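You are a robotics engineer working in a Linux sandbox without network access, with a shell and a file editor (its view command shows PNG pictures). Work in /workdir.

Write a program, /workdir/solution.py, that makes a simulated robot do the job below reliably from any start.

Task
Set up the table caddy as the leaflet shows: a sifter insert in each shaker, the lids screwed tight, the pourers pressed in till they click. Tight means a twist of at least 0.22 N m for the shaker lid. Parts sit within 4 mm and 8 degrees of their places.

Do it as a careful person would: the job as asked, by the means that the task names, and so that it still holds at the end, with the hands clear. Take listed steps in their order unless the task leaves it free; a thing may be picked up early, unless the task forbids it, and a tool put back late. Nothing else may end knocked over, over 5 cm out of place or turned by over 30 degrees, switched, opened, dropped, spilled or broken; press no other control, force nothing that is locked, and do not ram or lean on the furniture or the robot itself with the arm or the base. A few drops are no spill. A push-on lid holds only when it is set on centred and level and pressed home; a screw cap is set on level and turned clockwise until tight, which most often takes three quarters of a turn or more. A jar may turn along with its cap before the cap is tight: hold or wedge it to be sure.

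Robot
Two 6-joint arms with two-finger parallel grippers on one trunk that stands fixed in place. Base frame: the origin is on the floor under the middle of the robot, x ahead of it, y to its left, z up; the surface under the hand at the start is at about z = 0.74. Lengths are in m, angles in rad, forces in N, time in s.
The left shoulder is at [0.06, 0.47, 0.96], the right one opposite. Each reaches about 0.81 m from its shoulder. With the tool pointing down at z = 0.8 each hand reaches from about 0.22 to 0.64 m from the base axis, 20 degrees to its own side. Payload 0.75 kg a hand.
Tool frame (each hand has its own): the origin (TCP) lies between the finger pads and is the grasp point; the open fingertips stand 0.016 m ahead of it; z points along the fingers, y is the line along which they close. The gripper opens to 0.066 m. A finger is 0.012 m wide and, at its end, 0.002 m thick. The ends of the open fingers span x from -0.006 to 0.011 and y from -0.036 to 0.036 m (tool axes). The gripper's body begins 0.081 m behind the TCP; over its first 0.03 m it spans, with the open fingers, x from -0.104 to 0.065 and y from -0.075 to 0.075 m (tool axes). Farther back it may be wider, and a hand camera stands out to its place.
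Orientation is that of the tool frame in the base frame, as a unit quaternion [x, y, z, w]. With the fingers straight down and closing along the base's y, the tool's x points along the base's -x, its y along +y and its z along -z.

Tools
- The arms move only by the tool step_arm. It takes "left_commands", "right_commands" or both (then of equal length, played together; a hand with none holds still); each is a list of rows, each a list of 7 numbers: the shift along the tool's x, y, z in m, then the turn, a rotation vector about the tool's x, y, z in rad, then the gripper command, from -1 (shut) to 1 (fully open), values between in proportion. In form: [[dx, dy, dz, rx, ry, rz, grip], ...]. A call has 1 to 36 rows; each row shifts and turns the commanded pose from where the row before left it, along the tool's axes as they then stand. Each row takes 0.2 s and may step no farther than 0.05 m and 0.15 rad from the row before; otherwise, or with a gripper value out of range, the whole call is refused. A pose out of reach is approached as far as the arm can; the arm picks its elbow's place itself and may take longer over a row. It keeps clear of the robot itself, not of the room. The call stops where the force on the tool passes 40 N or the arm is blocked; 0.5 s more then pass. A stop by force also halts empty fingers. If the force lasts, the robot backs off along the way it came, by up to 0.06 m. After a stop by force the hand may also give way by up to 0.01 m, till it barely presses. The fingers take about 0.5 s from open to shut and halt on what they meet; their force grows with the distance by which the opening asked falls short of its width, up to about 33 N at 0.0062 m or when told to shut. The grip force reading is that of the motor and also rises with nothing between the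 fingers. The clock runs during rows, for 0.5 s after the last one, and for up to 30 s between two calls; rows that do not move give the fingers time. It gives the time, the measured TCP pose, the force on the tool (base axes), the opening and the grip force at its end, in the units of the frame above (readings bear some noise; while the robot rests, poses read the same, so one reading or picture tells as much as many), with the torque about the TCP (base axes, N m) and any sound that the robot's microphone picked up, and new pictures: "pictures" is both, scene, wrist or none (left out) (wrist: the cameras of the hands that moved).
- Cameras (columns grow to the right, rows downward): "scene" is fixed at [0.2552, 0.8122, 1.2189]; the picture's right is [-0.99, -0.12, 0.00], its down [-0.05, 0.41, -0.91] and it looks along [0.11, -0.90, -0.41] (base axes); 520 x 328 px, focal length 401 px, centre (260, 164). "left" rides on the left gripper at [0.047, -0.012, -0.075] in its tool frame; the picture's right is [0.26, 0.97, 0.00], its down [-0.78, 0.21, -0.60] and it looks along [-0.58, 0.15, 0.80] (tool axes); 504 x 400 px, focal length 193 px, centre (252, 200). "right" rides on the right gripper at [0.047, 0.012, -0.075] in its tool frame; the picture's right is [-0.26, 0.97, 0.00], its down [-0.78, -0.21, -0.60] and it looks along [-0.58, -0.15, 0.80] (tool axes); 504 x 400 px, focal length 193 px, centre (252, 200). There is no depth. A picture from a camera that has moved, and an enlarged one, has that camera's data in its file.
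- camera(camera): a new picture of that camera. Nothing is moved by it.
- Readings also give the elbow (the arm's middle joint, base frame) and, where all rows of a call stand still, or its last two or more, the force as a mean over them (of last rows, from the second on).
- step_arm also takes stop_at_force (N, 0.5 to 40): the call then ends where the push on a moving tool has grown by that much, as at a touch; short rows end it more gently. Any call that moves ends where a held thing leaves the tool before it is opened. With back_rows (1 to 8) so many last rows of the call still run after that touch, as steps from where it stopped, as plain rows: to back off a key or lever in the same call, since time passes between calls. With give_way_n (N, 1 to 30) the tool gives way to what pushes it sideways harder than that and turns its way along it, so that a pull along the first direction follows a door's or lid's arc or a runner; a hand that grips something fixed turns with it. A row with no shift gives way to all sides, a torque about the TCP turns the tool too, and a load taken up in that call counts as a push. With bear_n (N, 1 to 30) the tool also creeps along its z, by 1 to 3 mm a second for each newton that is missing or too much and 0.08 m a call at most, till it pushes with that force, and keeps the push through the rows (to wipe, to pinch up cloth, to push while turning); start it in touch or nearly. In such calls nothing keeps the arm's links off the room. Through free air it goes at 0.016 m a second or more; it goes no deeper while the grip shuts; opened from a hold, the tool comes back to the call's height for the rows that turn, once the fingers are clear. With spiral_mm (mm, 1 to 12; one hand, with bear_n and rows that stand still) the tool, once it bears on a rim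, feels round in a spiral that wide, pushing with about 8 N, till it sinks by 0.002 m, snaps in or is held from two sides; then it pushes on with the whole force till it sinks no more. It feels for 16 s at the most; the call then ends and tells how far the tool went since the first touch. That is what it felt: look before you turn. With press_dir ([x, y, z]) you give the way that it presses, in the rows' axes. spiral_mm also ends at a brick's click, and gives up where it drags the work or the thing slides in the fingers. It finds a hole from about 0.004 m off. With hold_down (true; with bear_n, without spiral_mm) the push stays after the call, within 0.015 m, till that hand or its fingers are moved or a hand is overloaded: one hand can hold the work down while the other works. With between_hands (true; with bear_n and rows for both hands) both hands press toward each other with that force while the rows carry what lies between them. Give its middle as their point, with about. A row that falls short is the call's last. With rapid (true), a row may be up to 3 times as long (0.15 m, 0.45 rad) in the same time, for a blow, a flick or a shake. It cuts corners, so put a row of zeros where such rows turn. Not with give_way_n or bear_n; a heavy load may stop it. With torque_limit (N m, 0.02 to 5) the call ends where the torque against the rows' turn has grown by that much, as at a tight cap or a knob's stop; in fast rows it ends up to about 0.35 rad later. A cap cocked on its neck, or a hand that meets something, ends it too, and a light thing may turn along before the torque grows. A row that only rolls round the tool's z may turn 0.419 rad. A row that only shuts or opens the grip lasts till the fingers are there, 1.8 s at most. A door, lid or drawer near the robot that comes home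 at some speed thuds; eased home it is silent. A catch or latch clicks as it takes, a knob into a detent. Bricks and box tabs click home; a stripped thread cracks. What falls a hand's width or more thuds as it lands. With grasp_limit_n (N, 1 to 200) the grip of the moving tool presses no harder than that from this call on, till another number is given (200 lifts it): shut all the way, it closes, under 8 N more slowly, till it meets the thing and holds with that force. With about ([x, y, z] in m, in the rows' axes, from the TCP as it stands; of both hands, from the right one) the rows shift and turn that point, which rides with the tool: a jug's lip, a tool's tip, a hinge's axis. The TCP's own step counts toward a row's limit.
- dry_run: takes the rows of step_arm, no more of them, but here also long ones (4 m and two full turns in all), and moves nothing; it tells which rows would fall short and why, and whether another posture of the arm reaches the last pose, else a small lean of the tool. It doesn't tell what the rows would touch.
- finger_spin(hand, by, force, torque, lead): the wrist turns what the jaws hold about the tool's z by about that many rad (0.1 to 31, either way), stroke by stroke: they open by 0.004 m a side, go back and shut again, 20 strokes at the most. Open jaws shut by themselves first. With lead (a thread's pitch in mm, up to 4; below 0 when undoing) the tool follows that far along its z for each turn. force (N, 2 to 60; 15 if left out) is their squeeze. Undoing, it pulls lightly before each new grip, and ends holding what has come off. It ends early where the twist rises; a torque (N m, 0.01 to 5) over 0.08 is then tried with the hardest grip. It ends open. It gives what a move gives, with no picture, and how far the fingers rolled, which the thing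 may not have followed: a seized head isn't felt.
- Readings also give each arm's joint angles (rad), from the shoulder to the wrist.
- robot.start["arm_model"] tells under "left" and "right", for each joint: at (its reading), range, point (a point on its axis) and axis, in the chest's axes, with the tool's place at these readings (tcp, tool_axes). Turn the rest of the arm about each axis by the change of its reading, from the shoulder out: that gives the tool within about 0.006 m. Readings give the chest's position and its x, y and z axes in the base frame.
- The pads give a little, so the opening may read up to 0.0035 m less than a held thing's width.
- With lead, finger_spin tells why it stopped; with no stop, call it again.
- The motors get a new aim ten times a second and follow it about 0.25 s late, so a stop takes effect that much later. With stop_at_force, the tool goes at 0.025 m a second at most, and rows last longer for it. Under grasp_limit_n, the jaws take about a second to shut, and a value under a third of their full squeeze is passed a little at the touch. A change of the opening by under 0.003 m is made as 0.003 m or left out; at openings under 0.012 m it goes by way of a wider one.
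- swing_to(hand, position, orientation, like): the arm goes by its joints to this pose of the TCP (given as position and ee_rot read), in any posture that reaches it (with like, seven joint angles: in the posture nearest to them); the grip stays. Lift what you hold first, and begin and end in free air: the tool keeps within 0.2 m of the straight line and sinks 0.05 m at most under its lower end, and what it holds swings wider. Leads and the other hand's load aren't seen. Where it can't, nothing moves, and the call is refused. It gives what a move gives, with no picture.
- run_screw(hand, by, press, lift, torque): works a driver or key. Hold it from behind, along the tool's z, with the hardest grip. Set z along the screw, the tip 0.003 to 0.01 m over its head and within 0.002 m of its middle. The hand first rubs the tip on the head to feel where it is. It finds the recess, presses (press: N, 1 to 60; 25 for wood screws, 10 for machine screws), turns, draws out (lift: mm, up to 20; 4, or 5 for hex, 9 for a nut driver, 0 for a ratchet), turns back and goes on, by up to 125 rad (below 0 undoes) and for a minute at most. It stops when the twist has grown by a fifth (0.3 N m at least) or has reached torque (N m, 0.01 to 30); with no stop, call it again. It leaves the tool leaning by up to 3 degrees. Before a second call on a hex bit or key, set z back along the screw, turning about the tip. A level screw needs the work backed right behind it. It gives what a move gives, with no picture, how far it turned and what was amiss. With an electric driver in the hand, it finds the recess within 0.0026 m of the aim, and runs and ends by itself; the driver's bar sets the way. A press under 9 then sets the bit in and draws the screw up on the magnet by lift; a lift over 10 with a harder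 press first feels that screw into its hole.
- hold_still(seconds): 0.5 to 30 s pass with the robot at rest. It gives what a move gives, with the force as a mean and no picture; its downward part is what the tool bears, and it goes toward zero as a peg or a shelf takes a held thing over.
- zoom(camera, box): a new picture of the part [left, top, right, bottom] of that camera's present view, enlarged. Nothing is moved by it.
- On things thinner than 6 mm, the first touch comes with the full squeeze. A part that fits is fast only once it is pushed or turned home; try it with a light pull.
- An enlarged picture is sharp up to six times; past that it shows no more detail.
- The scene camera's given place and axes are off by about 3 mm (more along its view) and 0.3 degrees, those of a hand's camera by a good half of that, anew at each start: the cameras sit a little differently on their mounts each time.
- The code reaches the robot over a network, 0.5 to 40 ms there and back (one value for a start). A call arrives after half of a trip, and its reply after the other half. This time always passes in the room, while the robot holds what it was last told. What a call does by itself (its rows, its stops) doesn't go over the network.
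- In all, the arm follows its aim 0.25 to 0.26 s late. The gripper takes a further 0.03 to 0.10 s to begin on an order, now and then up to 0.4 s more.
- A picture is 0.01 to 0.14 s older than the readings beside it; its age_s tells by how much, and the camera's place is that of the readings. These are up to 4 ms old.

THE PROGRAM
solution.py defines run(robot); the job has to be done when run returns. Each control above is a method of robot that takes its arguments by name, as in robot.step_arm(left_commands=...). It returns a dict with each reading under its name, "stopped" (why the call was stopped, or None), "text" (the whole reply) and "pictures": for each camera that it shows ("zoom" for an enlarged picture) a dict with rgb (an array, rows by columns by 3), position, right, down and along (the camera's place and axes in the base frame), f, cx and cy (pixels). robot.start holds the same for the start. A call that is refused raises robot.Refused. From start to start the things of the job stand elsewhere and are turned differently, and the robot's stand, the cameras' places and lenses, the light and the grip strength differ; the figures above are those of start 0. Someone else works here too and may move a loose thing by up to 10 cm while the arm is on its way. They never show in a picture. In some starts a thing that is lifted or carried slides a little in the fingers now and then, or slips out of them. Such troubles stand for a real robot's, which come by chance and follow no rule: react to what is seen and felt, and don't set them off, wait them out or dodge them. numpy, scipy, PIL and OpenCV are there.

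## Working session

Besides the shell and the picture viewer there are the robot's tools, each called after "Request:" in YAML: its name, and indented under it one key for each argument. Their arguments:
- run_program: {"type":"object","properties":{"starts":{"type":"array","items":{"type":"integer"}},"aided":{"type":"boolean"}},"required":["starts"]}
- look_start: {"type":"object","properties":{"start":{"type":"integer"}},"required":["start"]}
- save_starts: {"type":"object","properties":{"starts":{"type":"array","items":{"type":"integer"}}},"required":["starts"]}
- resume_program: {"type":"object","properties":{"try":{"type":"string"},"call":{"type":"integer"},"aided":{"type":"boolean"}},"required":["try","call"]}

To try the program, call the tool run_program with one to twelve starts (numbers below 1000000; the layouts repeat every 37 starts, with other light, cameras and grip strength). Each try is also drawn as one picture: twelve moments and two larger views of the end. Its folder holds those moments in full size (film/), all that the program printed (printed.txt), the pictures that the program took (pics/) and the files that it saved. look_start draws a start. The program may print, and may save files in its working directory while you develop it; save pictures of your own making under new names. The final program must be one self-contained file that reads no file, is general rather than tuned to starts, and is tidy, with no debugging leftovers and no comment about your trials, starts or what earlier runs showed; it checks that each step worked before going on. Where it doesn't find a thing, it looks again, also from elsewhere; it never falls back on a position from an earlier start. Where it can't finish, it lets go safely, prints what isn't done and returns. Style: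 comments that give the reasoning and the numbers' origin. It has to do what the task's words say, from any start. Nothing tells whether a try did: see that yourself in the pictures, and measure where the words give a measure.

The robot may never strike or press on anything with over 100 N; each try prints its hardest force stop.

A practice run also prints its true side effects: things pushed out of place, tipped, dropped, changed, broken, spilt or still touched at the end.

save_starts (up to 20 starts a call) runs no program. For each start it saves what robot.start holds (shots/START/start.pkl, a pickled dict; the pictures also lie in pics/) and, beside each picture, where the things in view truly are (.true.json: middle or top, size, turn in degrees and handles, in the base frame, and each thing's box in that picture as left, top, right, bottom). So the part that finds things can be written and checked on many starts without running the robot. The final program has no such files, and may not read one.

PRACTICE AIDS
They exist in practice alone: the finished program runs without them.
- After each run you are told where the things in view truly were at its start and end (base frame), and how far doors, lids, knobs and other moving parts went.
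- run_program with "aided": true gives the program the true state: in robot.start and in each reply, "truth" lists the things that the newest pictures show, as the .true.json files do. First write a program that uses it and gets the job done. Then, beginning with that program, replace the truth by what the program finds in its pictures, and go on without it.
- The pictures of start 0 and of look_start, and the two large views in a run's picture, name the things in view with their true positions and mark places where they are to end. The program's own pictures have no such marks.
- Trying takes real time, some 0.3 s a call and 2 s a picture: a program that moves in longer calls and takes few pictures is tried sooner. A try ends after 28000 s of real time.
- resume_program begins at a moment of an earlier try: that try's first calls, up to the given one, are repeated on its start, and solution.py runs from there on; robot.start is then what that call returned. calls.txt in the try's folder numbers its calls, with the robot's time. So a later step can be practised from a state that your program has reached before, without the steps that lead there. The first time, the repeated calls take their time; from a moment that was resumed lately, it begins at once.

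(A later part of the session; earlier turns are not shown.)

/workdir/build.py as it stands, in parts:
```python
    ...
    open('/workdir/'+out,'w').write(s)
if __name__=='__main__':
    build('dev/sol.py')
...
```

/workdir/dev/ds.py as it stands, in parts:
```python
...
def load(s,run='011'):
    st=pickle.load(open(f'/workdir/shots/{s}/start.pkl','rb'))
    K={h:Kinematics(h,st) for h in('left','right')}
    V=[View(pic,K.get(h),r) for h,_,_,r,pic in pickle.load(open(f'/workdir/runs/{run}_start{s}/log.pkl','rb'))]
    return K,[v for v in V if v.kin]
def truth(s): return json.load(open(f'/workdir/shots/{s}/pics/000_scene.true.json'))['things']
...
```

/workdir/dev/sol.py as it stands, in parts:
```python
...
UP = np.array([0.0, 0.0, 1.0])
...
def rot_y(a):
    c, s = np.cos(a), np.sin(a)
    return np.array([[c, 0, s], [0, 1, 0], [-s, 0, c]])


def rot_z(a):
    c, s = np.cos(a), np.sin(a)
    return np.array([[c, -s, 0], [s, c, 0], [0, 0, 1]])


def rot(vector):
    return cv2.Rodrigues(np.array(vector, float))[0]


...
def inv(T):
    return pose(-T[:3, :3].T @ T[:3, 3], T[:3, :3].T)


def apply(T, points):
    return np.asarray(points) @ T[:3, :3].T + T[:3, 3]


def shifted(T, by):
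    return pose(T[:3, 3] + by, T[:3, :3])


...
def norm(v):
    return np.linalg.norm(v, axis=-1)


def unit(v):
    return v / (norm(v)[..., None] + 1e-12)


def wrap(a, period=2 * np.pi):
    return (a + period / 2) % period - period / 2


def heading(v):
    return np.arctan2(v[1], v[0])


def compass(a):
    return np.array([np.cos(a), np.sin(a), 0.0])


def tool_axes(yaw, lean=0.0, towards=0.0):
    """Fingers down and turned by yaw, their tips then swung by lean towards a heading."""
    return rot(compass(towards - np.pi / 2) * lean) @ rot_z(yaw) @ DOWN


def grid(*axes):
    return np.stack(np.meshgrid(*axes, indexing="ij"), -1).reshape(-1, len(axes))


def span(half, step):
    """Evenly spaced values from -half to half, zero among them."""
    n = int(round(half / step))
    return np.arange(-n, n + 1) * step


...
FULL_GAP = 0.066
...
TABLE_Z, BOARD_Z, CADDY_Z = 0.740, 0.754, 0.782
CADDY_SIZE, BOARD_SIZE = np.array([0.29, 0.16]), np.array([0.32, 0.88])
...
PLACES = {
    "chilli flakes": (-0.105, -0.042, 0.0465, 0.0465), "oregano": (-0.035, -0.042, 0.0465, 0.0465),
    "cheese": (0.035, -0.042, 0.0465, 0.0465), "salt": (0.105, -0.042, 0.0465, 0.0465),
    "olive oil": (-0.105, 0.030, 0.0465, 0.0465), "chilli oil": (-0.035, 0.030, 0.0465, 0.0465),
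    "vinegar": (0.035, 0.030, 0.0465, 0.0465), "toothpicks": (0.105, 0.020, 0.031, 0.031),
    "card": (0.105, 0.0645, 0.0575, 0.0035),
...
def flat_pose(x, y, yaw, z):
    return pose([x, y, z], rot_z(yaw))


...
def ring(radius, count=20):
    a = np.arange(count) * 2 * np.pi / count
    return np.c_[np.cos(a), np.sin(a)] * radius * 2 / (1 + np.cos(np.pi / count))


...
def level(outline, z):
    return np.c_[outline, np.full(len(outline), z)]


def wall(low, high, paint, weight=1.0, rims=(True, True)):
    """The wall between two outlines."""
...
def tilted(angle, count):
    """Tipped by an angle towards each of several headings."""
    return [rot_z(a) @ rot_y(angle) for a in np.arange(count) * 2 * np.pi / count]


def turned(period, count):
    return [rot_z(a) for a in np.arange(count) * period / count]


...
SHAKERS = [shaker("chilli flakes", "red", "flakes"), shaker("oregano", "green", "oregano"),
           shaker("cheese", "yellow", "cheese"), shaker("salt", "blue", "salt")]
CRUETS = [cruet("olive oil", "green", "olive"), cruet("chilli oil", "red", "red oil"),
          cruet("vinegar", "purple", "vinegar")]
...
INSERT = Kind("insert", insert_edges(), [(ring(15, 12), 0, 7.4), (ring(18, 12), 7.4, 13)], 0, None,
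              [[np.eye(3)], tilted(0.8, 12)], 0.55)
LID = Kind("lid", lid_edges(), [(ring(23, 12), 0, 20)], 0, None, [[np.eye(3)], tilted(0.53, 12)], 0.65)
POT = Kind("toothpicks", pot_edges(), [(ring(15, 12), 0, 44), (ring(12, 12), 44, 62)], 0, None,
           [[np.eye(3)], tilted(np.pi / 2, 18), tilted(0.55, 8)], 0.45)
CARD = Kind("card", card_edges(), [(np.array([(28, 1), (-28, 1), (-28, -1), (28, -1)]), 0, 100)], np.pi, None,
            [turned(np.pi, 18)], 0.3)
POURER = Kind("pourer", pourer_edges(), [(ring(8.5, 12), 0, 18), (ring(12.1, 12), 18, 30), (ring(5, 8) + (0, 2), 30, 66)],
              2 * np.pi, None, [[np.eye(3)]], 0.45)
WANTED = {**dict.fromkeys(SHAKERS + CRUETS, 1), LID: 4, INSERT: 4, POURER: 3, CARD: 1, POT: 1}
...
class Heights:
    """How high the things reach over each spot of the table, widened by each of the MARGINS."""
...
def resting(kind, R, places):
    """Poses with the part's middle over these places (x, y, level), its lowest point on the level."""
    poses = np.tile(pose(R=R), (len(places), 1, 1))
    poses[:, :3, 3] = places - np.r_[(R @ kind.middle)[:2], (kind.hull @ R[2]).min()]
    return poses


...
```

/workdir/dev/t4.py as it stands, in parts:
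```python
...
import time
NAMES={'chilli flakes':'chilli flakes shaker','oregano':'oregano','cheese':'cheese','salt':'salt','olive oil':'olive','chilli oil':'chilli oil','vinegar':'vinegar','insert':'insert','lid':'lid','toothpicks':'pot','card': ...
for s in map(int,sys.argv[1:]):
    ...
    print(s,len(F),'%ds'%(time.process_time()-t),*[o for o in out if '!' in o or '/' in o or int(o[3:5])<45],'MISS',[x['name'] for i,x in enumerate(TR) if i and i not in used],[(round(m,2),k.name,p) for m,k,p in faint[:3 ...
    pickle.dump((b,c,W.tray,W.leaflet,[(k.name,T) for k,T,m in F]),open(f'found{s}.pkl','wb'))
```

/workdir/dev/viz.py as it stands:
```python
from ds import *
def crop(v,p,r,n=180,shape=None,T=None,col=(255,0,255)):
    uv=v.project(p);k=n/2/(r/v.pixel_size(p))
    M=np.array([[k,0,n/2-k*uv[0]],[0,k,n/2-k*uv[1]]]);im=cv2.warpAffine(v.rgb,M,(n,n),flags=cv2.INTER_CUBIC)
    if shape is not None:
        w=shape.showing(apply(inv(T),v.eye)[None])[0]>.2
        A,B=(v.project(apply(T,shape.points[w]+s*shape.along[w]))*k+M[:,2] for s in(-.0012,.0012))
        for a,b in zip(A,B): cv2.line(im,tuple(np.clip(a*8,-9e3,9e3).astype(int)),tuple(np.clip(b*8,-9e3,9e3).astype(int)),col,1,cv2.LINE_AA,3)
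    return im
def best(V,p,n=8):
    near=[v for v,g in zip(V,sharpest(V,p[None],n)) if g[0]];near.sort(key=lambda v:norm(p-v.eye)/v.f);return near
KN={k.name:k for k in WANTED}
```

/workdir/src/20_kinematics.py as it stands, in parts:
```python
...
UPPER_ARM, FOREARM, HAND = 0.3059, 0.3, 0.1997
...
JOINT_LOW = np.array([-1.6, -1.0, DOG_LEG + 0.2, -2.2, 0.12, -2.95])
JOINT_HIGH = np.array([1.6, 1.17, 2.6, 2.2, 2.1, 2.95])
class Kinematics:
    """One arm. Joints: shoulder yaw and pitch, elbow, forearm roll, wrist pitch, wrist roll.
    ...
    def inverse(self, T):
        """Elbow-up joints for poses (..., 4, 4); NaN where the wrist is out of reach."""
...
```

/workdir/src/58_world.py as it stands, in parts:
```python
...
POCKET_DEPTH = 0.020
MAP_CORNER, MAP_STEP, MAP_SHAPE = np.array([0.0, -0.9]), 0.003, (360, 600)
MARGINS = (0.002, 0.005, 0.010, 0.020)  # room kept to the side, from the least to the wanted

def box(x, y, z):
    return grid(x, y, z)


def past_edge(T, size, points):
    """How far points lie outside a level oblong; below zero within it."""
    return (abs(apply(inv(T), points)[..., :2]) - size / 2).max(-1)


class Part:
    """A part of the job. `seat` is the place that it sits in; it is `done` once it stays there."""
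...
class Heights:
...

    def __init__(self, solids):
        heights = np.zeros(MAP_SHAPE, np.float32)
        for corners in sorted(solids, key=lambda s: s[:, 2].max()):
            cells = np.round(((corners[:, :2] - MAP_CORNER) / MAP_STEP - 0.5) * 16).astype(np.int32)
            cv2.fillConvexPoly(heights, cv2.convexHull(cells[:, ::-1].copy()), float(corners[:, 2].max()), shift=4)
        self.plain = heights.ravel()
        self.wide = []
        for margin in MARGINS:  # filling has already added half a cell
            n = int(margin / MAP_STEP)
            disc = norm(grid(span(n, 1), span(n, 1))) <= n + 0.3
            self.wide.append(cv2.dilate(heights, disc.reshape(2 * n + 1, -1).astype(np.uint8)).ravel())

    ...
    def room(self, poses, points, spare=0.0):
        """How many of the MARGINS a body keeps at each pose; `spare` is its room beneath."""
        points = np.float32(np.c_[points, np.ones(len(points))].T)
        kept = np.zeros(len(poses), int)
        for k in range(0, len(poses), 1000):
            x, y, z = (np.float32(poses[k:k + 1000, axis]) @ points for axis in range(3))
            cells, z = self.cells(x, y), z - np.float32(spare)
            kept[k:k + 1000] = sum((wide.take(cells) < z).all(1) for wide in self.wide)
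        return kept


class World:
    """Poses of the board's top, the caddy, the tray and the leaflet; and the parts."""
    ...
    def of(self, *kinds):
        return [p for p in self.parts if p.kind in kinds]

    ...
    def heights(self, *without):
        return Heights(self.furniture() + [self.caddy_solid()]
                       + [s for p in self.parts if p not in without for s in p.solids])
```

```bash
cd /workdir; sed -i 's/JOINT_LOW = .*/JOINT_LOW = np.array([-1.7, -1.2, DOG_LEG + 0.2, -2.6, 0.12, -2.95])/; s/JOINT_HIGH = .*/JOINT_HIGH = np.array([1.7, 1.17, 2.6, 2.6, 2.12, 2.95])/' src/20_kinematics.py
python3 - <<'F'
s=open('/workdir/src/58_world.py').read()
s=s.replace('''    def __init__(self, solids):
        heights''','''    def __init__(self, solids, sill):
        self.sill = sill
        heights''')
s=s.replace('''            cells, z = self.cells(x, y), z - np.float32(spare)
''','''            z[(y < self.sill) & (abs(z - 1.017) < 0.035)] = 0  # the window's sill juts out of the wall
            cells, z = self.cells(x, y), z - np.float32(spare)
''')
s=s.replace("for s in p.solids])\n","for s in p.solids], self.board[1, 3] - 0.545)\n")
s=s.replace('''def box(x, y, z):
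    return grid(x, y, z)


''','').replace('box(','grid(')
open('/workdir/src/58_world.py','w').write(s)
F
cat > src/62_hand.py <<'F'
# ---------------------------------------------------------------- the hand and its grasps
PAD = 0.012  # the pads grip best this far ahead of the TCP
STAND_OFF = 0.075  # the hand looks at a part from this far back along its fingers


def wire_box(x, y, z, step=0.016):
    """Points along the edges of a box."""
    axes = [np.linspace(a, b, int((b - a) / step) + 2) for a, b in (x, y, z)]
    points = grid(*axes)
    return points[sum(np.isin(points[:, k], axes[k][[0, -1]]) for k in range(3)) > 1]


# Rail, camera, the housing opposite and the wrist, in tool axes, from pictures of the gripper.
HAND_BODY = np.vstack([wire_box((-0.024, 0.024), (-0.079, 0.079), (-0.09, -0.056)),
                       wire_box((0.035, 0.068), (-0.026, 0.026), (-0.10, -0.064)),
                       wire_box((-0.108, -0.03), (-0.028, 0.028), (-0.146, -0.086), 0.025),
                       wire_box((-0.033, 0.033), (-0.033, 0.033), (-0.23, -0.11), 0.04)])
FOREARM_BODY = np.array([(x, y, z) for x in np.arange(-0.27, 0, 0.03) for y in (-0.04, 0, 0.04) for z in (-0.07, 0.04)])


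def hand_points(gap):
    """The hand as points. A finger widens and thickens from its tip to its root."""
    z = np.array([0.016, 0.010, 0.003, -0.005, -0.014, -0.024, -0.036, -0.05])
    half, thick = 0.0068 + 0.19 * (0.016 - z), 0.0025 + 0.53 * (0.016 - z)
    return np.vstack([np.c_[half * a, side * (gap / 2 + thick * b), z] for side in (1, -1)
                      for a, b in ((-1, 0), (1, 0), (-0.85, 1), (0, 1), (0.85, 1))] + [HAND_BODY])


def backed(T, by):
    """Tool poses drawn back along the fingers."""
    return T @ pose(-UP * by)


def grasp(z, yaw, lean):
    """The tool in a part's frame: its pads level with each other at height z, its fingers leaning."""
    return backed(pose(UP * z, tool_axes(yaw, lean, yaw)), PAD)


def pierces(kind, points):
    """Whether any of each set of points (..., n, 3), in the part's frame, lies within the part."""
    hit = False
    for solid in kind.solids:
        outline = solid[:len(solid) // 2]
        normals = np.cross(unit(np.roll(outline, -1, 0) - outline), UP)
        inside = (points @ normals.T - (outline * normals).sum(1)).max(-1) < 0.001
        hit = hit | (inside & (points[..., 2] > solid[0, 2] - 0.003) & (points[..., 2] < solid[-1, 2] + 0.003)).any(-1)
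    return hit


class Grasps:
    """The ways to hold one kind of part. `poses` has a row for each, with all its equal turns.

    bands: (height of the pads, width there, headings, cost)."""

    def __init__(self, kind, bands, most_lean):
        turns = [pose(R=R) for R in (turned(2 * np.pi, round(2 * np.pi / kind.period)) if kind.period else turned(2 * np.pi, 24))]
        poses, self.width, self.cost = [], [], []
        for z, width, yaws, cost in bands:
            for yaw, lean in itertools.product(yaws, span(most_lean, 0.15)):
                # The insert's flange is only just thicker than the fingertips' corners reach down.
                G = grasp(z + (0.006 * abs(np.sin(lean)) if kind is INSERT else 0), yaw, lean)
                if not pierces(kind, np.array([apply(backed(G, b), hand_points(width + 0.004)) for b in (0, 0.02)])).any():
                    poses.append(turns @ G)
                    self.width.append(width)
                    # A slight lean with the camera beneath gives the best view.
                    self.cost.append(cost + 0.8 * abs(lean - 0.25) + 0.3 * (lean < 0))
        self.poses, self.width, self.cost = np.array(poses), np.array(self.width), np.array(self.cost)


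def bottle_grasps(kind, heights, neck_z, neck):
    """By two sides, by two cut corners, or by the neck. Low grips are only for moving it about."""
    return Grasps(kind, [(z, 0.045, [0], cost) for z, cost in heights]
                  + [(z, 0.0566, [np.pi / 4], cost + 1.5) for z, cost in heights]
                  + [(neck_z, neck, np.arange(4) * np.pi / 8, 1.5)], 2.7)


GRASPS = {
    **dict.fromkeys(SHAKERS, bottle_grasps(SHAKERS[0], [(0.044, 0), (0.032, 0.3), (0.016, 0.8)], 0.071, 0.038)),
    **dict.fromkeys(CRUETS, bottle_grasps(CRUETS[0], [(0.073, 0), (0.056, 0.2), (0.038, 0.4), (0.018, 1)], 0.113, 0.0244)),
    INSERT: Grasps(INSERT, [(0.009, 0.036, [0], 0)], 1.5),
    LID: Grasps(LID, [(0.012, 0.046, [0], 0)], 1.5),
    POT: Grasps(POT, [(0.035, 0.03, [0], 0), (0.018, 0.03, [0], 0.5)], 2.7),
    CARD: Grasps(CARD, [(0.075, 0.002, [0], 0)], 1.2),
    POURER: Grasps(POURER, [(0.024, 0.0242, np.arange(24) * np.pi / 12, 0)], 1.35),
}


def opening_for(width):
    return np.minimum(width + 0.014, FULL_GAP)


# What it costs to keep none, one, ... or all of the MARGINS.
CRAMPED = np.array([np.inf, 4.0, 1.5, 0.5, 0.0])
# Within EASE of its range's end a joint costs more and more: a stretched arm is soft and
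# inexact, and a straight wrist makes the two rolls whirl.
EASE, STRAIN = np.array([0.2, 0.15, 0.6, 0.6, 0.4, 0.35]), np.array([2, 2, 4, 2, 3, 3])


def strain(arm, poses):
    q = arm.inverse(poses) - arm.errors[:6]
    slack = np.nan_to_num(np.minimum(q - JOINT_LOW, JOINT_HIGH - q), nan=-1)
    return np.where((slack > 0).all(-1), np.clip(1 - slack / EASE, 0, 1) ** 2 @ STRAIN, np.inf)


def forearm_poses(arm, poses):
    q = arm.inverse(poses)
    result = backed(poses, HAND)
    result[:, :3, :3] = Rotation.from_euler("ZY", np.c_[q[:, 0], q[:, 1] + q[:, 2] - np.pi / 2]).as_matrix()
    return result


def effort(arm, heights, poses, gap, backs=(0,)):
    """The cost of having the tool at each pose, and at these distances back from it."""
    cost = np.maximum(strain(arm, poses), strain(arm, backed(poses, backs[-1])))
    kept = np.full(len(poses), len(MARGINS)) * np.isfinite(cost)
    for back in backs:
        k = np.flatnonzero(kept)
        kept[k] = np.minimum(kept[k], heights.room(backed(poses[k], back), hand_points(gap), 0.002))
    k = np.flatnonzero(kept)
    if len(k):
        kept[k] = np.minimum(kept[k], heights.room(forearm_poses(arm, poses[k]), FOREARM_BODY, 0.005))
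    return cost + CRAMPED[kept]


def grasp_efforts(arms, heights, kind, poses, usable=True):
    """For each pose of a part, arm and grasp: the cost of its best turn, and which turn that is."""
    grasps = GRASPS[kind]
    cost = np.full((len(poses), len(arms)) + grasps.poses.shape[:2], np.inf, np.float32)
    usable = np.broadcast_to(usable, cost.shape[1:3])
    for a, arm in enumerate(arms):
        for width in np.unique(grasps.width):
            g = np.flatnonzero((grasps.width == width) & usable[a])
            for k in range(0, len(poses) if len(g) else 0, 16):
                tools = poses[k:k + 16, None, None] @ grasps.poses[g]
                some = np.full(tools.shape[:3], np.inf)
                down = tools[..., 2, 2] < 0.1
                some[down] = effort(arm, heights, tools[down], opening_for(width), (0, 0.02, 0.045, STAND_OFF))
                cost[k:k + 16, a, g] = some
    return cost.min(-1), cost.argmin(-1)
F
cat > src/64_planning.py <<'F'
# ---------------------------------------------------------------- planning
REGRASP = 4.0  # the cost of setting a part down on its way, to take it again


class Seat:
    """A place that takes a part: a pocket of the caddy, or the top of the bottle `under` it."""

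    def __init__(self, world, kind, name, under=None):
        self.world, self.kind, self.name, self.under = world, kind, name, under
        # How far the part's foot goes down past the mouth. A lid comes onto the insert's flange.
        self.depth = {INSERT: 0.0074, LID: 0.0106, POURER: 0.014}.get(kind, POCKET_DEPTH)

    @property
    def mouth(self):
        """The part's pose as its foot is about to go in."""
        if self.under is None:
            return self.world.caddy @ pose([*PLACES[self.name][:2], 0])
        top = self.under.kind.height + (0.0056 if self.kind is LID else 0)
        return pose(apply(self.under.pose, UP * top), self.world.caddy[:3, :3])

    @property
    def pose(self):
        return shifted(self.mouth, -UP * self.depth)

    @property
    def occupant(self):
        return next((p for p in self.world.parts if p.seat is self), None)


def free_spots(world, heights, count=14):
    """Well-spread places on the board with nothing near them."""
    clear = (abs(heights.plain - BOARD_Z) < 0.001).reshape(MAP_SHAPE)
    room = cv2.distanceTransform(clear.astype(np.uint8), cv2.DIST_L2, 5) * MAP_STEP
    spots = []
    while len(spots) < count and room.max() > 0.03:
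        i, j = np.unravel_index(room.argmax(), MAP_SHAPE)
        spots.append([*(MAP_CORNER + (np.array([i, j]) + 0.5) * MAP_STEP), BOARD_Z])
        cv2.circle(room, (int(j), int(i)), int(0.055 / MAP_STEP), 0, -1)
    return np.array(spots).reshape(-1, 3)


def put_downs(world, heights, kind, lying):
    """Poses in which a part can wait on the board, with nothing within a centimetre."""
    stance = tilted(np.pi / 2, 12) if lying else turned(kind.period or 1, 4 if kind.period else 1)
    poses = np.vstack([resting(kind, R, free_spots(world, heights)) for R in stance])
    body = np.vstack([(s[:len(s) // 2] * (1 - t) + s[len(s) // 2:] * t) for s in kind.solids for t in np.linspace(0, 1, 5)])
    edge = np.array([past_edge(world.board, BOARD_SIZE, apply(T, kind.hull)).max() for T in poses])
    return poses[(heights.room(poses, body, -0.002) > 2) & (edge < -0.008)]


class Leg:
    """One carry: this arm takes the part by a grasp and brings it to a seat, or to a pose on the board."""

    def __init__(self, cost, part, arm, hold, width, goal, seat=None):
        self.cost, self.part, self.arm, self.hold, self.width = cost, part, arm, hold, width
        self.goal, self.seat = goal, seat


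class Planner:
    """Finds the cheapest way for a part to a seat, with up to two stops on the way."""

    def __init__(self, world, arms):
        self.world, self.arms, self.known = world, arms, {}

    def remember(self, key, compute):
        if key not in self.known:
            self.known[key] = compute()
        return self.known[key]

    def taking(self, part):
        def compute():
            under = part.seat and part.seat.under
            cost, turn = (a[0] for a in grasp_efforts(self.arms, self.world.heights(part, under), part.kind, part.pose[None]))
            grasps = GRASPS[part.kind]
            tools = part.pose @ grasps.poses[np.arange(len(grasps.cost)), turn]
            for T in part.failed:  # try another way than one that went wrong
                cost = cost + 3 * np.exp(-norm(tools[..., :3, :3] - T[:3, :3]).sum(-1))
            return cost + grasps.cost, turn
        return self.remember(part, compute)

    def seating(self, seat, *others):
        """With `others`, as it will be once those seats are filled."""
        def compute():
            extra = [Part(s.kind, s.pose) for s in others]
            self.world.parts += extra
            heights = self.world.heights(seat.under)
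            del self.world.parts[len(self.world.parts) - len(extra):]
            cost, turn = (a[0] for a in grasp_efforts(self.arms, heights, seat.kind, seat.pose[None]))
            holds = GRASPS[seat.kind].poses[np.arange(cost.shape[1]), turn]
            return cost + [strain(arm, tipped(seat, arm) @ H) for arm, H in zip(self.arms, holds)], turn
        return self.remember((seat, others), compute)

    def stops(self, kind, lying, seats):
        """Poses to set a part down at, the seat of each if any, and their grasps' costs and turns."""
        def compute():
            if kind in (CARD, POURER):  # these cannot stand by themselves, but a pourer can wait in any cruet
                stops = [(s.pose @ pose(R=R), s) for s in seats if kind is POURER for R in turned(2 * np.pi, 12)]
                found = [grasp_efforts(self.arms, self.world.heights(s.under), kind, T[None]) for T, s in stops]
                return stops, *(np.concatenate(a) for a in zip(*found)) if found else (None, None)
            heights = self.world.heights()
            poses = np.vstack([put_downs(self.world, heights, kind, way) for way in {False, lying}])
            return [(T, None) for T in poses], *grasp_efforts(self.arms, heights, kind, poses)
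        return self.remember((id(GRASPS[kind]), lying), compute)

    def first_leg(self, part, seat, seats):
        """The first carry of the best way, with the whole way's cost; None if there is none."""
        grasps = GRASPS[part.kind]
        take, take_turn = self.taking(part)
        put, put_turn = self.seating(seat)

        def leg(costs, turns, goal, to):
            a, g = np.unravel_index(costs.argmin(), costs.shape)
            hold = grasps.poses[g, take_turn[a, g]]
            # The part's frame is turned by one of its equal turns, so that the hold stays the same.
            return Leg(costs[a, g], part, self.arms[a], hold, grasps.width[g],
                       goal @ grasps.poses[g, turns[a, g]] @ inv(hold), to)

        best = leg(take + put, put_turn, seat.pose, seat)
        if best.cost > REGRASP + 1 and np.isfinite(take.min() + put.min()):
            stops, cost, turn = self.stops(part.kind, abs(part.pose[2, 2]) < 0.3, seats)
            if stops:
                cost = cost + np.array([np.inf if s is seat else 0 for _, s in stops], np.float32)[:, None, None]
                onward = (cost + grasps.cost + put).min((1, 2)) + REGRASP
                if ((take + cost).min((1, 2)) + onward).min() > 3 * REGRASP:
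                    onward = np.minimum(onward, (cost + grasps.cost + (cost + onward[:, None, None]).min(0)).min((1, 2)) + REGRASP)
                total = take + cost + onward[:, None, None]
                k = total.min((1, 2)).argmin()
                best = min(best, leg(total[k], turn[k], *stops[k]), key=lambda leg: leg.cost)
        return best if np.isfinite(best.cost) else None

    def next_leg(self, pairs):
        """Of these (part, seat) pairs, the one to go on with: a cheap one, and before all one whose
        seat would be hard to get at once the others are filled."""
        seats = list(dict.fromkeys(seat for _, seat in pairs))
        empty = [s for s in seats if s.occupant is None]
        legs = []
        for part, seat in pairs:
            leg = self.first_leg(part, seat, empty) if seat.occupant in (None, part) else None
            if leg:
                now, last = ((self.seating(seat, *others)[0] + GRASPS[seat.kind].cost).min()
                             for others in ([], [s for s in empty if s is not seat]))
                legs.append((min(leg.cost, 8) - 2 * min(last - now, 8) - 20 * bool(part.seat), leg))
        return min(legs, key=lambda pair: pair[0], default=(0, None))[1]


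# How a part is eased in: it is tipped, its lowest point dips into the mouth, slides to the
# mouth's wall, which centres it, and then it is set upright. The numbers are the distance of
# that point from the axis, the angle, how far inside the wall it dips, how deep, and how far
# it is pushed past the wall. A lid goes over its neck, so its lowest point starts outside.
EASING = {**dict.fromkeys(SHAKERS, (0.030, 0.15, 0.003, 0.003, 0.002)),
          **dict.fromkeys(CRUETS, (0.030, 0.12, 0.003, 0.003, 0.002)),
          POT: (0.015, 0.2, 0.003, 0.003, 0.002), INSERT: (0.015, 0.15, 0.002, 0.002, 0.0015),
          LID: (0.020, 0.12, -0.002, 0.002, 0.0015), CARD: (0.028, 0.2, 0.005, 0.004, 0.002),
          POURER: (0, 0, 0, 0, 0)}


def low_side(seat, arm):
    """A part is tipped towards the shoulder, since a soft arm that presses down drifts the other
    way; a bottle over its nearest corner, the card over its nearer end."""
    mouth = seat.mouth
    turn = heading(arm.shoulder - mouth[:3, 3]) - heading(mouth[:, 0])
    if seat.kind.period == np.pi / 2:
        turn -= wrap(turn - np.pi / 4, np.pi / 2)
    elif seat.kind is CARD:
        turn -= wrap(turn, np.pi)
    return compass(heading(mouth[:, 0]) + turn)


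def tipped(seat, arm, share=1.0, slide=0.0, rise=0.0, mouth=None):
    """The part's pose over its seat, tipped by a share of its angle, then slid and raised."""
    reach, angle = EASING[seat.kind][:2]
    mouth, side = seat.mouth if mouth is None else mouth, low_side(seat, arm)
    low = mouth[:3, 3] + side * reach
    return pose(low + side * slide + UP * rise, rot(np.cross(UP, side) * angle * share)) @ pose(-low) @ mouth
F
cat > dev/tplan.py <<'F'
from viz import *
import time,warnings;warnings.simplefilter('ignore')
NAMES={'chilli flakes':'chilli flakes shaker','oregano':'oregano','cheese':'cheese','salt':'salt','olive oil':'olive','chilli oil':'chilli oil','vinegar':'vinegar','insert':'insert','lid':'lid','toothpicks':'pot','card':'card'}
def synth(s):
    TR=truth(s);card=[x for x in TR if 'card' in x['name']];c=flat_pose(*TR[0]['centre'][:2],np.radians(TR[0]['yaw']),CADDY_Z)
    cp=np.array(card[0]['centre']);b=flat_pose(cp[0]-.007,cp[1]+.33,0,BOARD_Z);W=World(b,c);W.tray=b@pose([-.031,-.28,.004]);W.leaflet=b@pose([.205,0,-.014])
    for x in TR[1:]:
        kind=[k for k in WANTED if NAMES.get(k.name,'xx') in x['name']][0];p=np.array(x['centre']);t=np.radians(x['tilt'] if x['tilt']>4 else 0)
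        l=apply(inv(b),p);out=(np.pi*(l[0]<0)) if abs(l[0])-.16>abs(l[1])-.44 else np.sign(l[1])*np.pi/2
        R=rot_z(np.radians(x['yaw'])) if not t else rot_z(out)@rot_y(t)@rot_z(np.pi/4*(abs(p[2]-.768)<.002))
        W.parts.append(Part(kind,pose(p-R@kind.middle,R)))
    for y in(-.07,0,.07): W.parts.append(Part(POURER,W.tray@pose([-.046,y,0])))
    for T in put_downs(W,W.heights(),LID,False):
        if len(W.of(LID))<4 and T[1,3]>b[1,3]+.1: W.parts.append(Part(LID,T))
    return W
def real(s):
    b,c,t,l,F=pickle.load(open(f'found{s}.pkl','rb'));W=World(b,c);W.tray=t;W.leaflet=l;W.parts=[Part(KN[n],T) for n,T in F];return W
if __name__=='__main__':
  st=pickle.load(open('/workdir/shots/0/start.pkl','rb'));arms=[Kinematics(h,st) for h in('left','right')]
  for s in map(int,sys.argv[1:]):
    W=real(s) if s>36 else synth(s);t=time.process_time();out=[]
    W.holders=[apply(p.pose,grid([-.04,.04],[-.011,.011],[.012])) for p in W.of(CARD)]+[apply(p.pose,level(ring(.012,8),.018)) for p in W.of(POURER)]
    for group in (SHAKERS,[INSERT],[LID],[POT],[CARD],CRUETS,[POURER]):
        k=group[0]
        seats=[Seat(W,k,b.kind.name,b) for b in W.of(*(CRUETS if k is POURER else SHAKERS)) if b.done] if k in(INSERT,LID,POURER) else [Seat(W,k,k.name) for k in group]
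        for it in range(14):
            pairs=[(p,q) for q in seats if not(q.occupant and q.occupant.done) for p in W.of(q.kind) if not p.done]
            if not pairs: break
            leg=Planner(W,arms).next_leg(pairs)
            if not leg: out.append('STUCK:'+','.join({q.name for _,q in pairs}));break
            p=leg.part;p.pose=leg.goal;p.seat=leg.seat;p.done=bool(leg.seat) and (k is not POURER or norm(leg.goal[:3,0]-W.caddy[:3,0])<.01)
            lean=np.arctan2(-leg.hold[2,0],-leg.hold[2,2]);z=apply(leg.hold,UP*PAD)[2]
            if leg.cost>3.5 or not p.done:out.append('%s%s:%s%.0f(w%d,z%d,l%.1f)%s'%(p.kind.name[:2],p.kind.name[-1],leg.arm.name[0].upper(),leg.cost,leg.width*1e3,z*1e3,lean,'' if p.done else '>' if leg.goal[2,2]>.9 else '>_'))
    print(s,'%ds'%(time.process_time()-t),*out,flush=True)
F
cd dev; export OMP_NUM_THREADS=1 OPENBLAS_NUM_THREADS=1; time python3 tplan.py 5 37 40
```

```text
Traceback (most recent call last):
  File "/workdir/dev/tplan.py", line 1, in <module>
    from viz import *
  File "/workdir/dev/viz.py", line 1, in <module>
    from ds import *
  File "/workdir/dev/ds.py", line 3, in <module>
    from sol import *
  File "/workdir/dev/sol.py", line 1445
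    return stops, *(np.concatenate(a) for a in zip(*found)) if found else (None, None)
                                                            ^^
SyntaxError: invalid syntax

real	0m0.079s
user	0m0.050s
sys	0m0.027s
```

```bash
cd /workdir; python3 - <<'F'
s=open('src/64_planning.py').read()
s=s.replace("return stops, *(np.concatenate(a) for a in zip(*found)) if found else (None, None)","return (stops, *map(np.concatenate, zip(*found))) if stops else ([], None, None)")
open('src/64_planning.py','w').write(s)
F
cd dev; export OMP_NUM_THREADS=1 OPENBLAS_NUM_THREADS=1; time python3 tplan.py 5 37 40
```

```text
5 3s che:L4(w38,z71,l0.7) sat:L5(w45,z44,l0.3)> int:L5(w36,z11,l0.5)> lid:L5(w46,z12,l0.3)>
37 6s sat:L4(w45,z44,l0.3)> int:L4(w36,z13,l0.9) chl:R9(w45,z56,l2.1)>_ por:R7(w24,z24,l-0.7)
40 7s sat:L4(w45,z44,l0.3)> STUCK:salt tos:R9(w30,z35,l0.1) STUCK:card vir:R19(w45,z18,l2.4)>_ vir:L4(w24,z112,l-1.1) STUCK:olive oil por:R6(w24,z24,l0.6) STUCK:chilli oil
real	0m18.281s
user	0m16.245s
sys	0m1.987s
```

```bash
cd /workdir/dev; export OMP_NUM_THREADS=1 OPENBLAS_NUM_THREADS=1; (python3 tplan.py $(seq 0 2 36) > o1 & sleep 2; python3 tplan.py $(seq 1 2 35) > o2; wait); sort -n o1 o2 | sed -E 's/(sat|int|lid|che):[LR][3-6]\(w(45|36|46),[^)]*\)>? ?//g'
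```

```text
0 7s tos:R5(w30,z35,l0.5) chl:R8(w45,z56,l2.1)>_ por:R5(w24,z23,l-0.6)
1 2s
2 6s sat:L9(w45,z44,l1.9)>_ sat:L4(w38,z71,l-0.7) tos:R7(w30,z35,l0.5)> STUCK:card por:R4(w24,z24,l0.5) por:R11(w24,z24,l0.4)
3 8s STUCK:salt tos:R6(w30,z35,l0.1) STUCK:card vir:R18(w45,z18,l2.4)>_ vir:L4(w24,z112,l-1.1) STUCK:olive oil STUCK:chilli oil
4 1s STUCK:chilli oil
5 4s che:L4(w38,z71,l0.7) 
6 9s chs:L4(w45,z44,l0.3)> che:L9(w45,z16,l1.6)>_ 
7 4s sat:L16(w45,z16,l2.4)>_ sat:L7(w45,z44,l0.8)> STUCK:salt STUCK:toothpicks STUCK:card STUCK:chilli oil
8 13s sat:L10(w45,z44,l2.1)>_ STUCK:salt STUCK:toothpicks chl:R17(w45,z18,l1.6)>_
9 11s sat:L12(w45,z44,l2.1)>_ chl:R8(w45,z56,l2.1)>_ por:R5(w24,z23,l-0.6)
10 4s 
11 2s tos:R7(w30,z35,l-1.6)>_
12 3s oro:L5(w38,z71,l0.8) STUCK:salt STUCK:toothpicks STUCK:card
13 1s por:R4(w24,z24,l0.9)
14 8s oll:R8(w45,z38,l2.4)>_
15 6s oll:R11(w45,z18,l2.1)>_
16 4s chs:L4(w45,z44,l0.3)> STUCK:chilli oil
17 4s chs:L4(w45,z44,l0.3)> 
18 4s che:L4(w38,z71,l0.7) 
19 1s
20 3s tos:R6(w30,z35,l2.1)>_ STUCK:vinegar
21 4s che:L8(w45,z44,l1.9)>_
22 9s chs:L4(w45,z44,l0.3)> STUCK:chilli oil
23 1s oll:R4(w24,z113,l0.9) por:R7(w24,z24,l0.9)
24 7s sat:L4(w38,z71,l0.8) oll:R10(w45,z18,l2.2)>_ vir:R11(w45,z18,l2.2)>_ por:R7(w24,z24,l0.9)
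25 9s STUCK:cheese vir:R10(w45,z18,l2.2)>_
26 5s che:L8(w45,z44,l1.9)>_
27 10s tos:R17(w30,z18,l2.1)>_ tos:L8(w30,z35,l1.1)> STUCK:olive oil
28 10s tos:R12(w30,z35,l2.1)>_ tos:L7(w30,z35,l0.9)> vir:R11(w45,z56,l2.1)>_ vir:L7(w45,z73,l0.8)> STUCK:chilli oil
30 4s por:R5(w24,z23,l-0.6)
32 1s
34 11s che:L8(w45,z32,l1.8)>_ chl:R11(w45,z18,l2.1)>_
36 7s oll:R10(w45,z38,l2.2)>_ chl:R11(w45,z18,l2.1)>_Traceback (most recent call last):
  File "/workdir/dev/tplan.py", line 21, in <module>
    W=real(s) if s>36 else synth(s);t=time.process_time();out=[]
                           ~~~~~^^^
  File "/workdir/dev/tplan.py", line 6, in synth
    cp=np.array(card[0]['centre']);b=flat_pose(cp[0]-.007,cp[1]+.33,0,BOARD_Z);W=World(b,c);W.tray=b@pose([-.031,-.28,.004]);W.leaflet=b@pose([.205,0,-.014])
                ~~~~^^^
IndexError: list index out of range
```

```bash
cd /workdir/dev; python3 - <<'F'
s=open('tplan.py').read()
s=s.replace("cp=np.array(card[0]['centre']);","cp=np.array(card[0]['centre'] if card else [0,0,0]);")
s=s.replace("    cp=np","    if not card: return None\n    cp=np")
s=s.replace("t=time.process_time();out=[]","t=time.process_time();out=[]\n    if W is None: continue")
s=s.replace("out.append('STUCK:'+','.join({q.name for _,q in pairs}));break","""
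                P=Planner(W,arms);p,q=pairs[0];E=Heights([],-9);f=lambda T:grasp_efforts(arms,E,p.kind,T[None])[0][0].min(1).round(0)
                out.append(f'\\n   STUCK {p.kind.name} {p.middle} take {P.taking(p)[0].min(1).round(0)} {f(p.pose)} put {q.pose[:3,3]} {P.seating(q)[0].min(1).round(0)} {f(q.pose)}')
                for p,q in pairs:
                    if not p.done and not q.occupant: p.pose=q.pose;p.seat=q;p.done=True
                break""")
s=s.replace("if leg.cost>3.5 or not p.done:","if leg.cost>float(os.environ.get('C',3.5)):").replace("import time,","import os,time,")
open('tplan.py','w').write(s)
F
export OMP_NUM_THREADS=1 OPENBLAS_NUM_THREADS=1 C=99; (python3 tplan.py 2 3 4 7 8 12 16 29 31 > o1 & sleep 2; python3 tplan.py 20 22 25 27 28 33 35 > o2; wait); cat o1 o2
```

```text
2 5s 
   STUCK card [ 0.453 -0.35   0.808] take [inf  0.] [inf  0.] put [0.56  0.083 0.762] [ 0. inf] [ 0. inf]
3 8s 
   STUCK insert [0.691 0.261 0.754] take [inf inf] [ 0. inf] put [ 0.518 -0.12   0.833] [3. 0.] [1. 0.] 
   STUCK card [ 0.541 -0.344  0.808] take [inf  0.] [inf  0.] put [ 0.624 -0.118  0.762] [inf inf] [inf inf] 
   STUCK olive oil [ 0.47  -0.55   0.768] take [inf  3.] [inf  0.] put [0.586 0.092 0.762] [ 0. inf] [0. 3.] 
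   STUCK pourer [ 0.457 -0.224  0.791] take [inf  0.] [inf  0.] put [0.586 0.092 0.87 ] [0. 4.] [0. 1.]
4 1s 
   STUCK chilli oil [ 0.697 -0.235  0.762] take [inf inf] [inf  0.] put [0.505 0.015 0.762] [0. 0.] [0. 0.]
7 4s 
   STUCK lid [0.562 0.229 0.764] take [ 0. inf] [ 0. inf] put [ 0.606 -0.051  0.835] [inf  1.] [1. 0.] 
   STUCK toothpicks [ 0.491 -0.182  0.785] take [inf  0.] [inf  0.] put [0.604 0.011 0.762] [ 1. inf] [0. 1.] 
   STUCK card [ 0.553 -0.35   0.808] take [inf  0.] [inf  0.] put [0.603 0.055 0.762] [ 0. inf] [ 0. inf] 
   STUCK chilli oil [ 0.695 -0.546  0.768] take [inf inf] [inf  0.] put [0.464 0.016 0.762] [0. 0.] [0. 0.]
8 13s 
   STUCK insert [0.538 0.233 0.76 ] take [ 0. inf] [ 0. inf] put [ 0.594 -0.1    0.833] [inf  0.] [inf  0.] 
   STUCK toothpicks [ 0.626 -0.513  0.755] take [inf  6.] [inf  0.] put [ 0.58  -0.04   0.762] [ 1. inf] [1. 0.] 
   STUCK chilli oil [ 0.444 -0.543  0.768] take [inf  3.] [inf  0.] put [ 0.441 -0.062  0.762] [0. 0.] [0. 0.]
12 4s 
   STUCK insert [0.485 0.17  0.76 ] take [ 0. inf] [ 0. inf] put [ 0.611 -0.145  0.833] [inf  0.] [inf  0.] 
   STUCK toothpicks [ 0.667 -0.379  0.785] take [inf  1.] [inf  0.] put [ 0.616 -0.083  0.762] [inf inf] [inf  0.] 
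   STUCK card [ 0.553 -0.35   0.808] take [inf  0.] [inf  0.] put [ 0.62  -0.039  0.762] [inf  7.] [inf  2.]
16 4s 
   STUCK chilli oil [ 0.714 -0.27   0.762] take [inf inf] [inf  0.] put [ 0.467 -0.075  0.762] [0. 0.] [0. 0.]
31 10s
20 3s 
   STUCK vinegar [ 0.662 -0.564  0.762] take [inf inf] [inf  0.] put [ 0.475 -0.021  0.762] [0. 0.] [0. 0.]
22 8s 
   STUCK chilli oil [ 0.584 -0.56   0.762] take [inf  2.] [inf  0.] put [ 0.427 -0.08   0.762] [0. 0.] [0. 0.]
25 9s 
   STUCK cheese [0.665 0.374 0.768] take [ 3. inf] [ 0. inf] put [0.412 0.018 0.762] [0. 0.] [0. 0.] 
   STUCK vinegar [ 0.531 -0.561  0.762] take [inf  2.] [inf  0.] put [ 0.41  -0.054  0.762] [0. 0.] [0. 0.]
27 9s 
   STUCK olive oil [ 0.485 -0.598  0.768] take [inf  3.] [inf  0.] put [0.555 0.035 0.762] [0. 1.] [0. 0.]
28 9s 
   STUCK chilli oil [ 0.756 -0.356  0.762] take [inf inf] [inf  0.] put [ 0.555 -0.085  0.762] [2. 0.] [0. 0.]
33 6s 
   STUCK toothpicks [ 0.411 -0.363  0.785] take [inf  2.] [inf  0.] put [ 0.595 -0.125  0.762] [inf inf] [inf  0.] 
   STUCK card [ 0.553 -0.35   0.808] take [inf  0.] [inf  0.] put [ 0.639 -0.125  0.762] [inf inf] [inf inf] 
   STUCK pourer [ 0.469 -0.23   0.791] take [inf  0.] [inf  0.] put [0.605 0.085 0.87 ] [0. 7.] [0. 2.]
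35 6s
```

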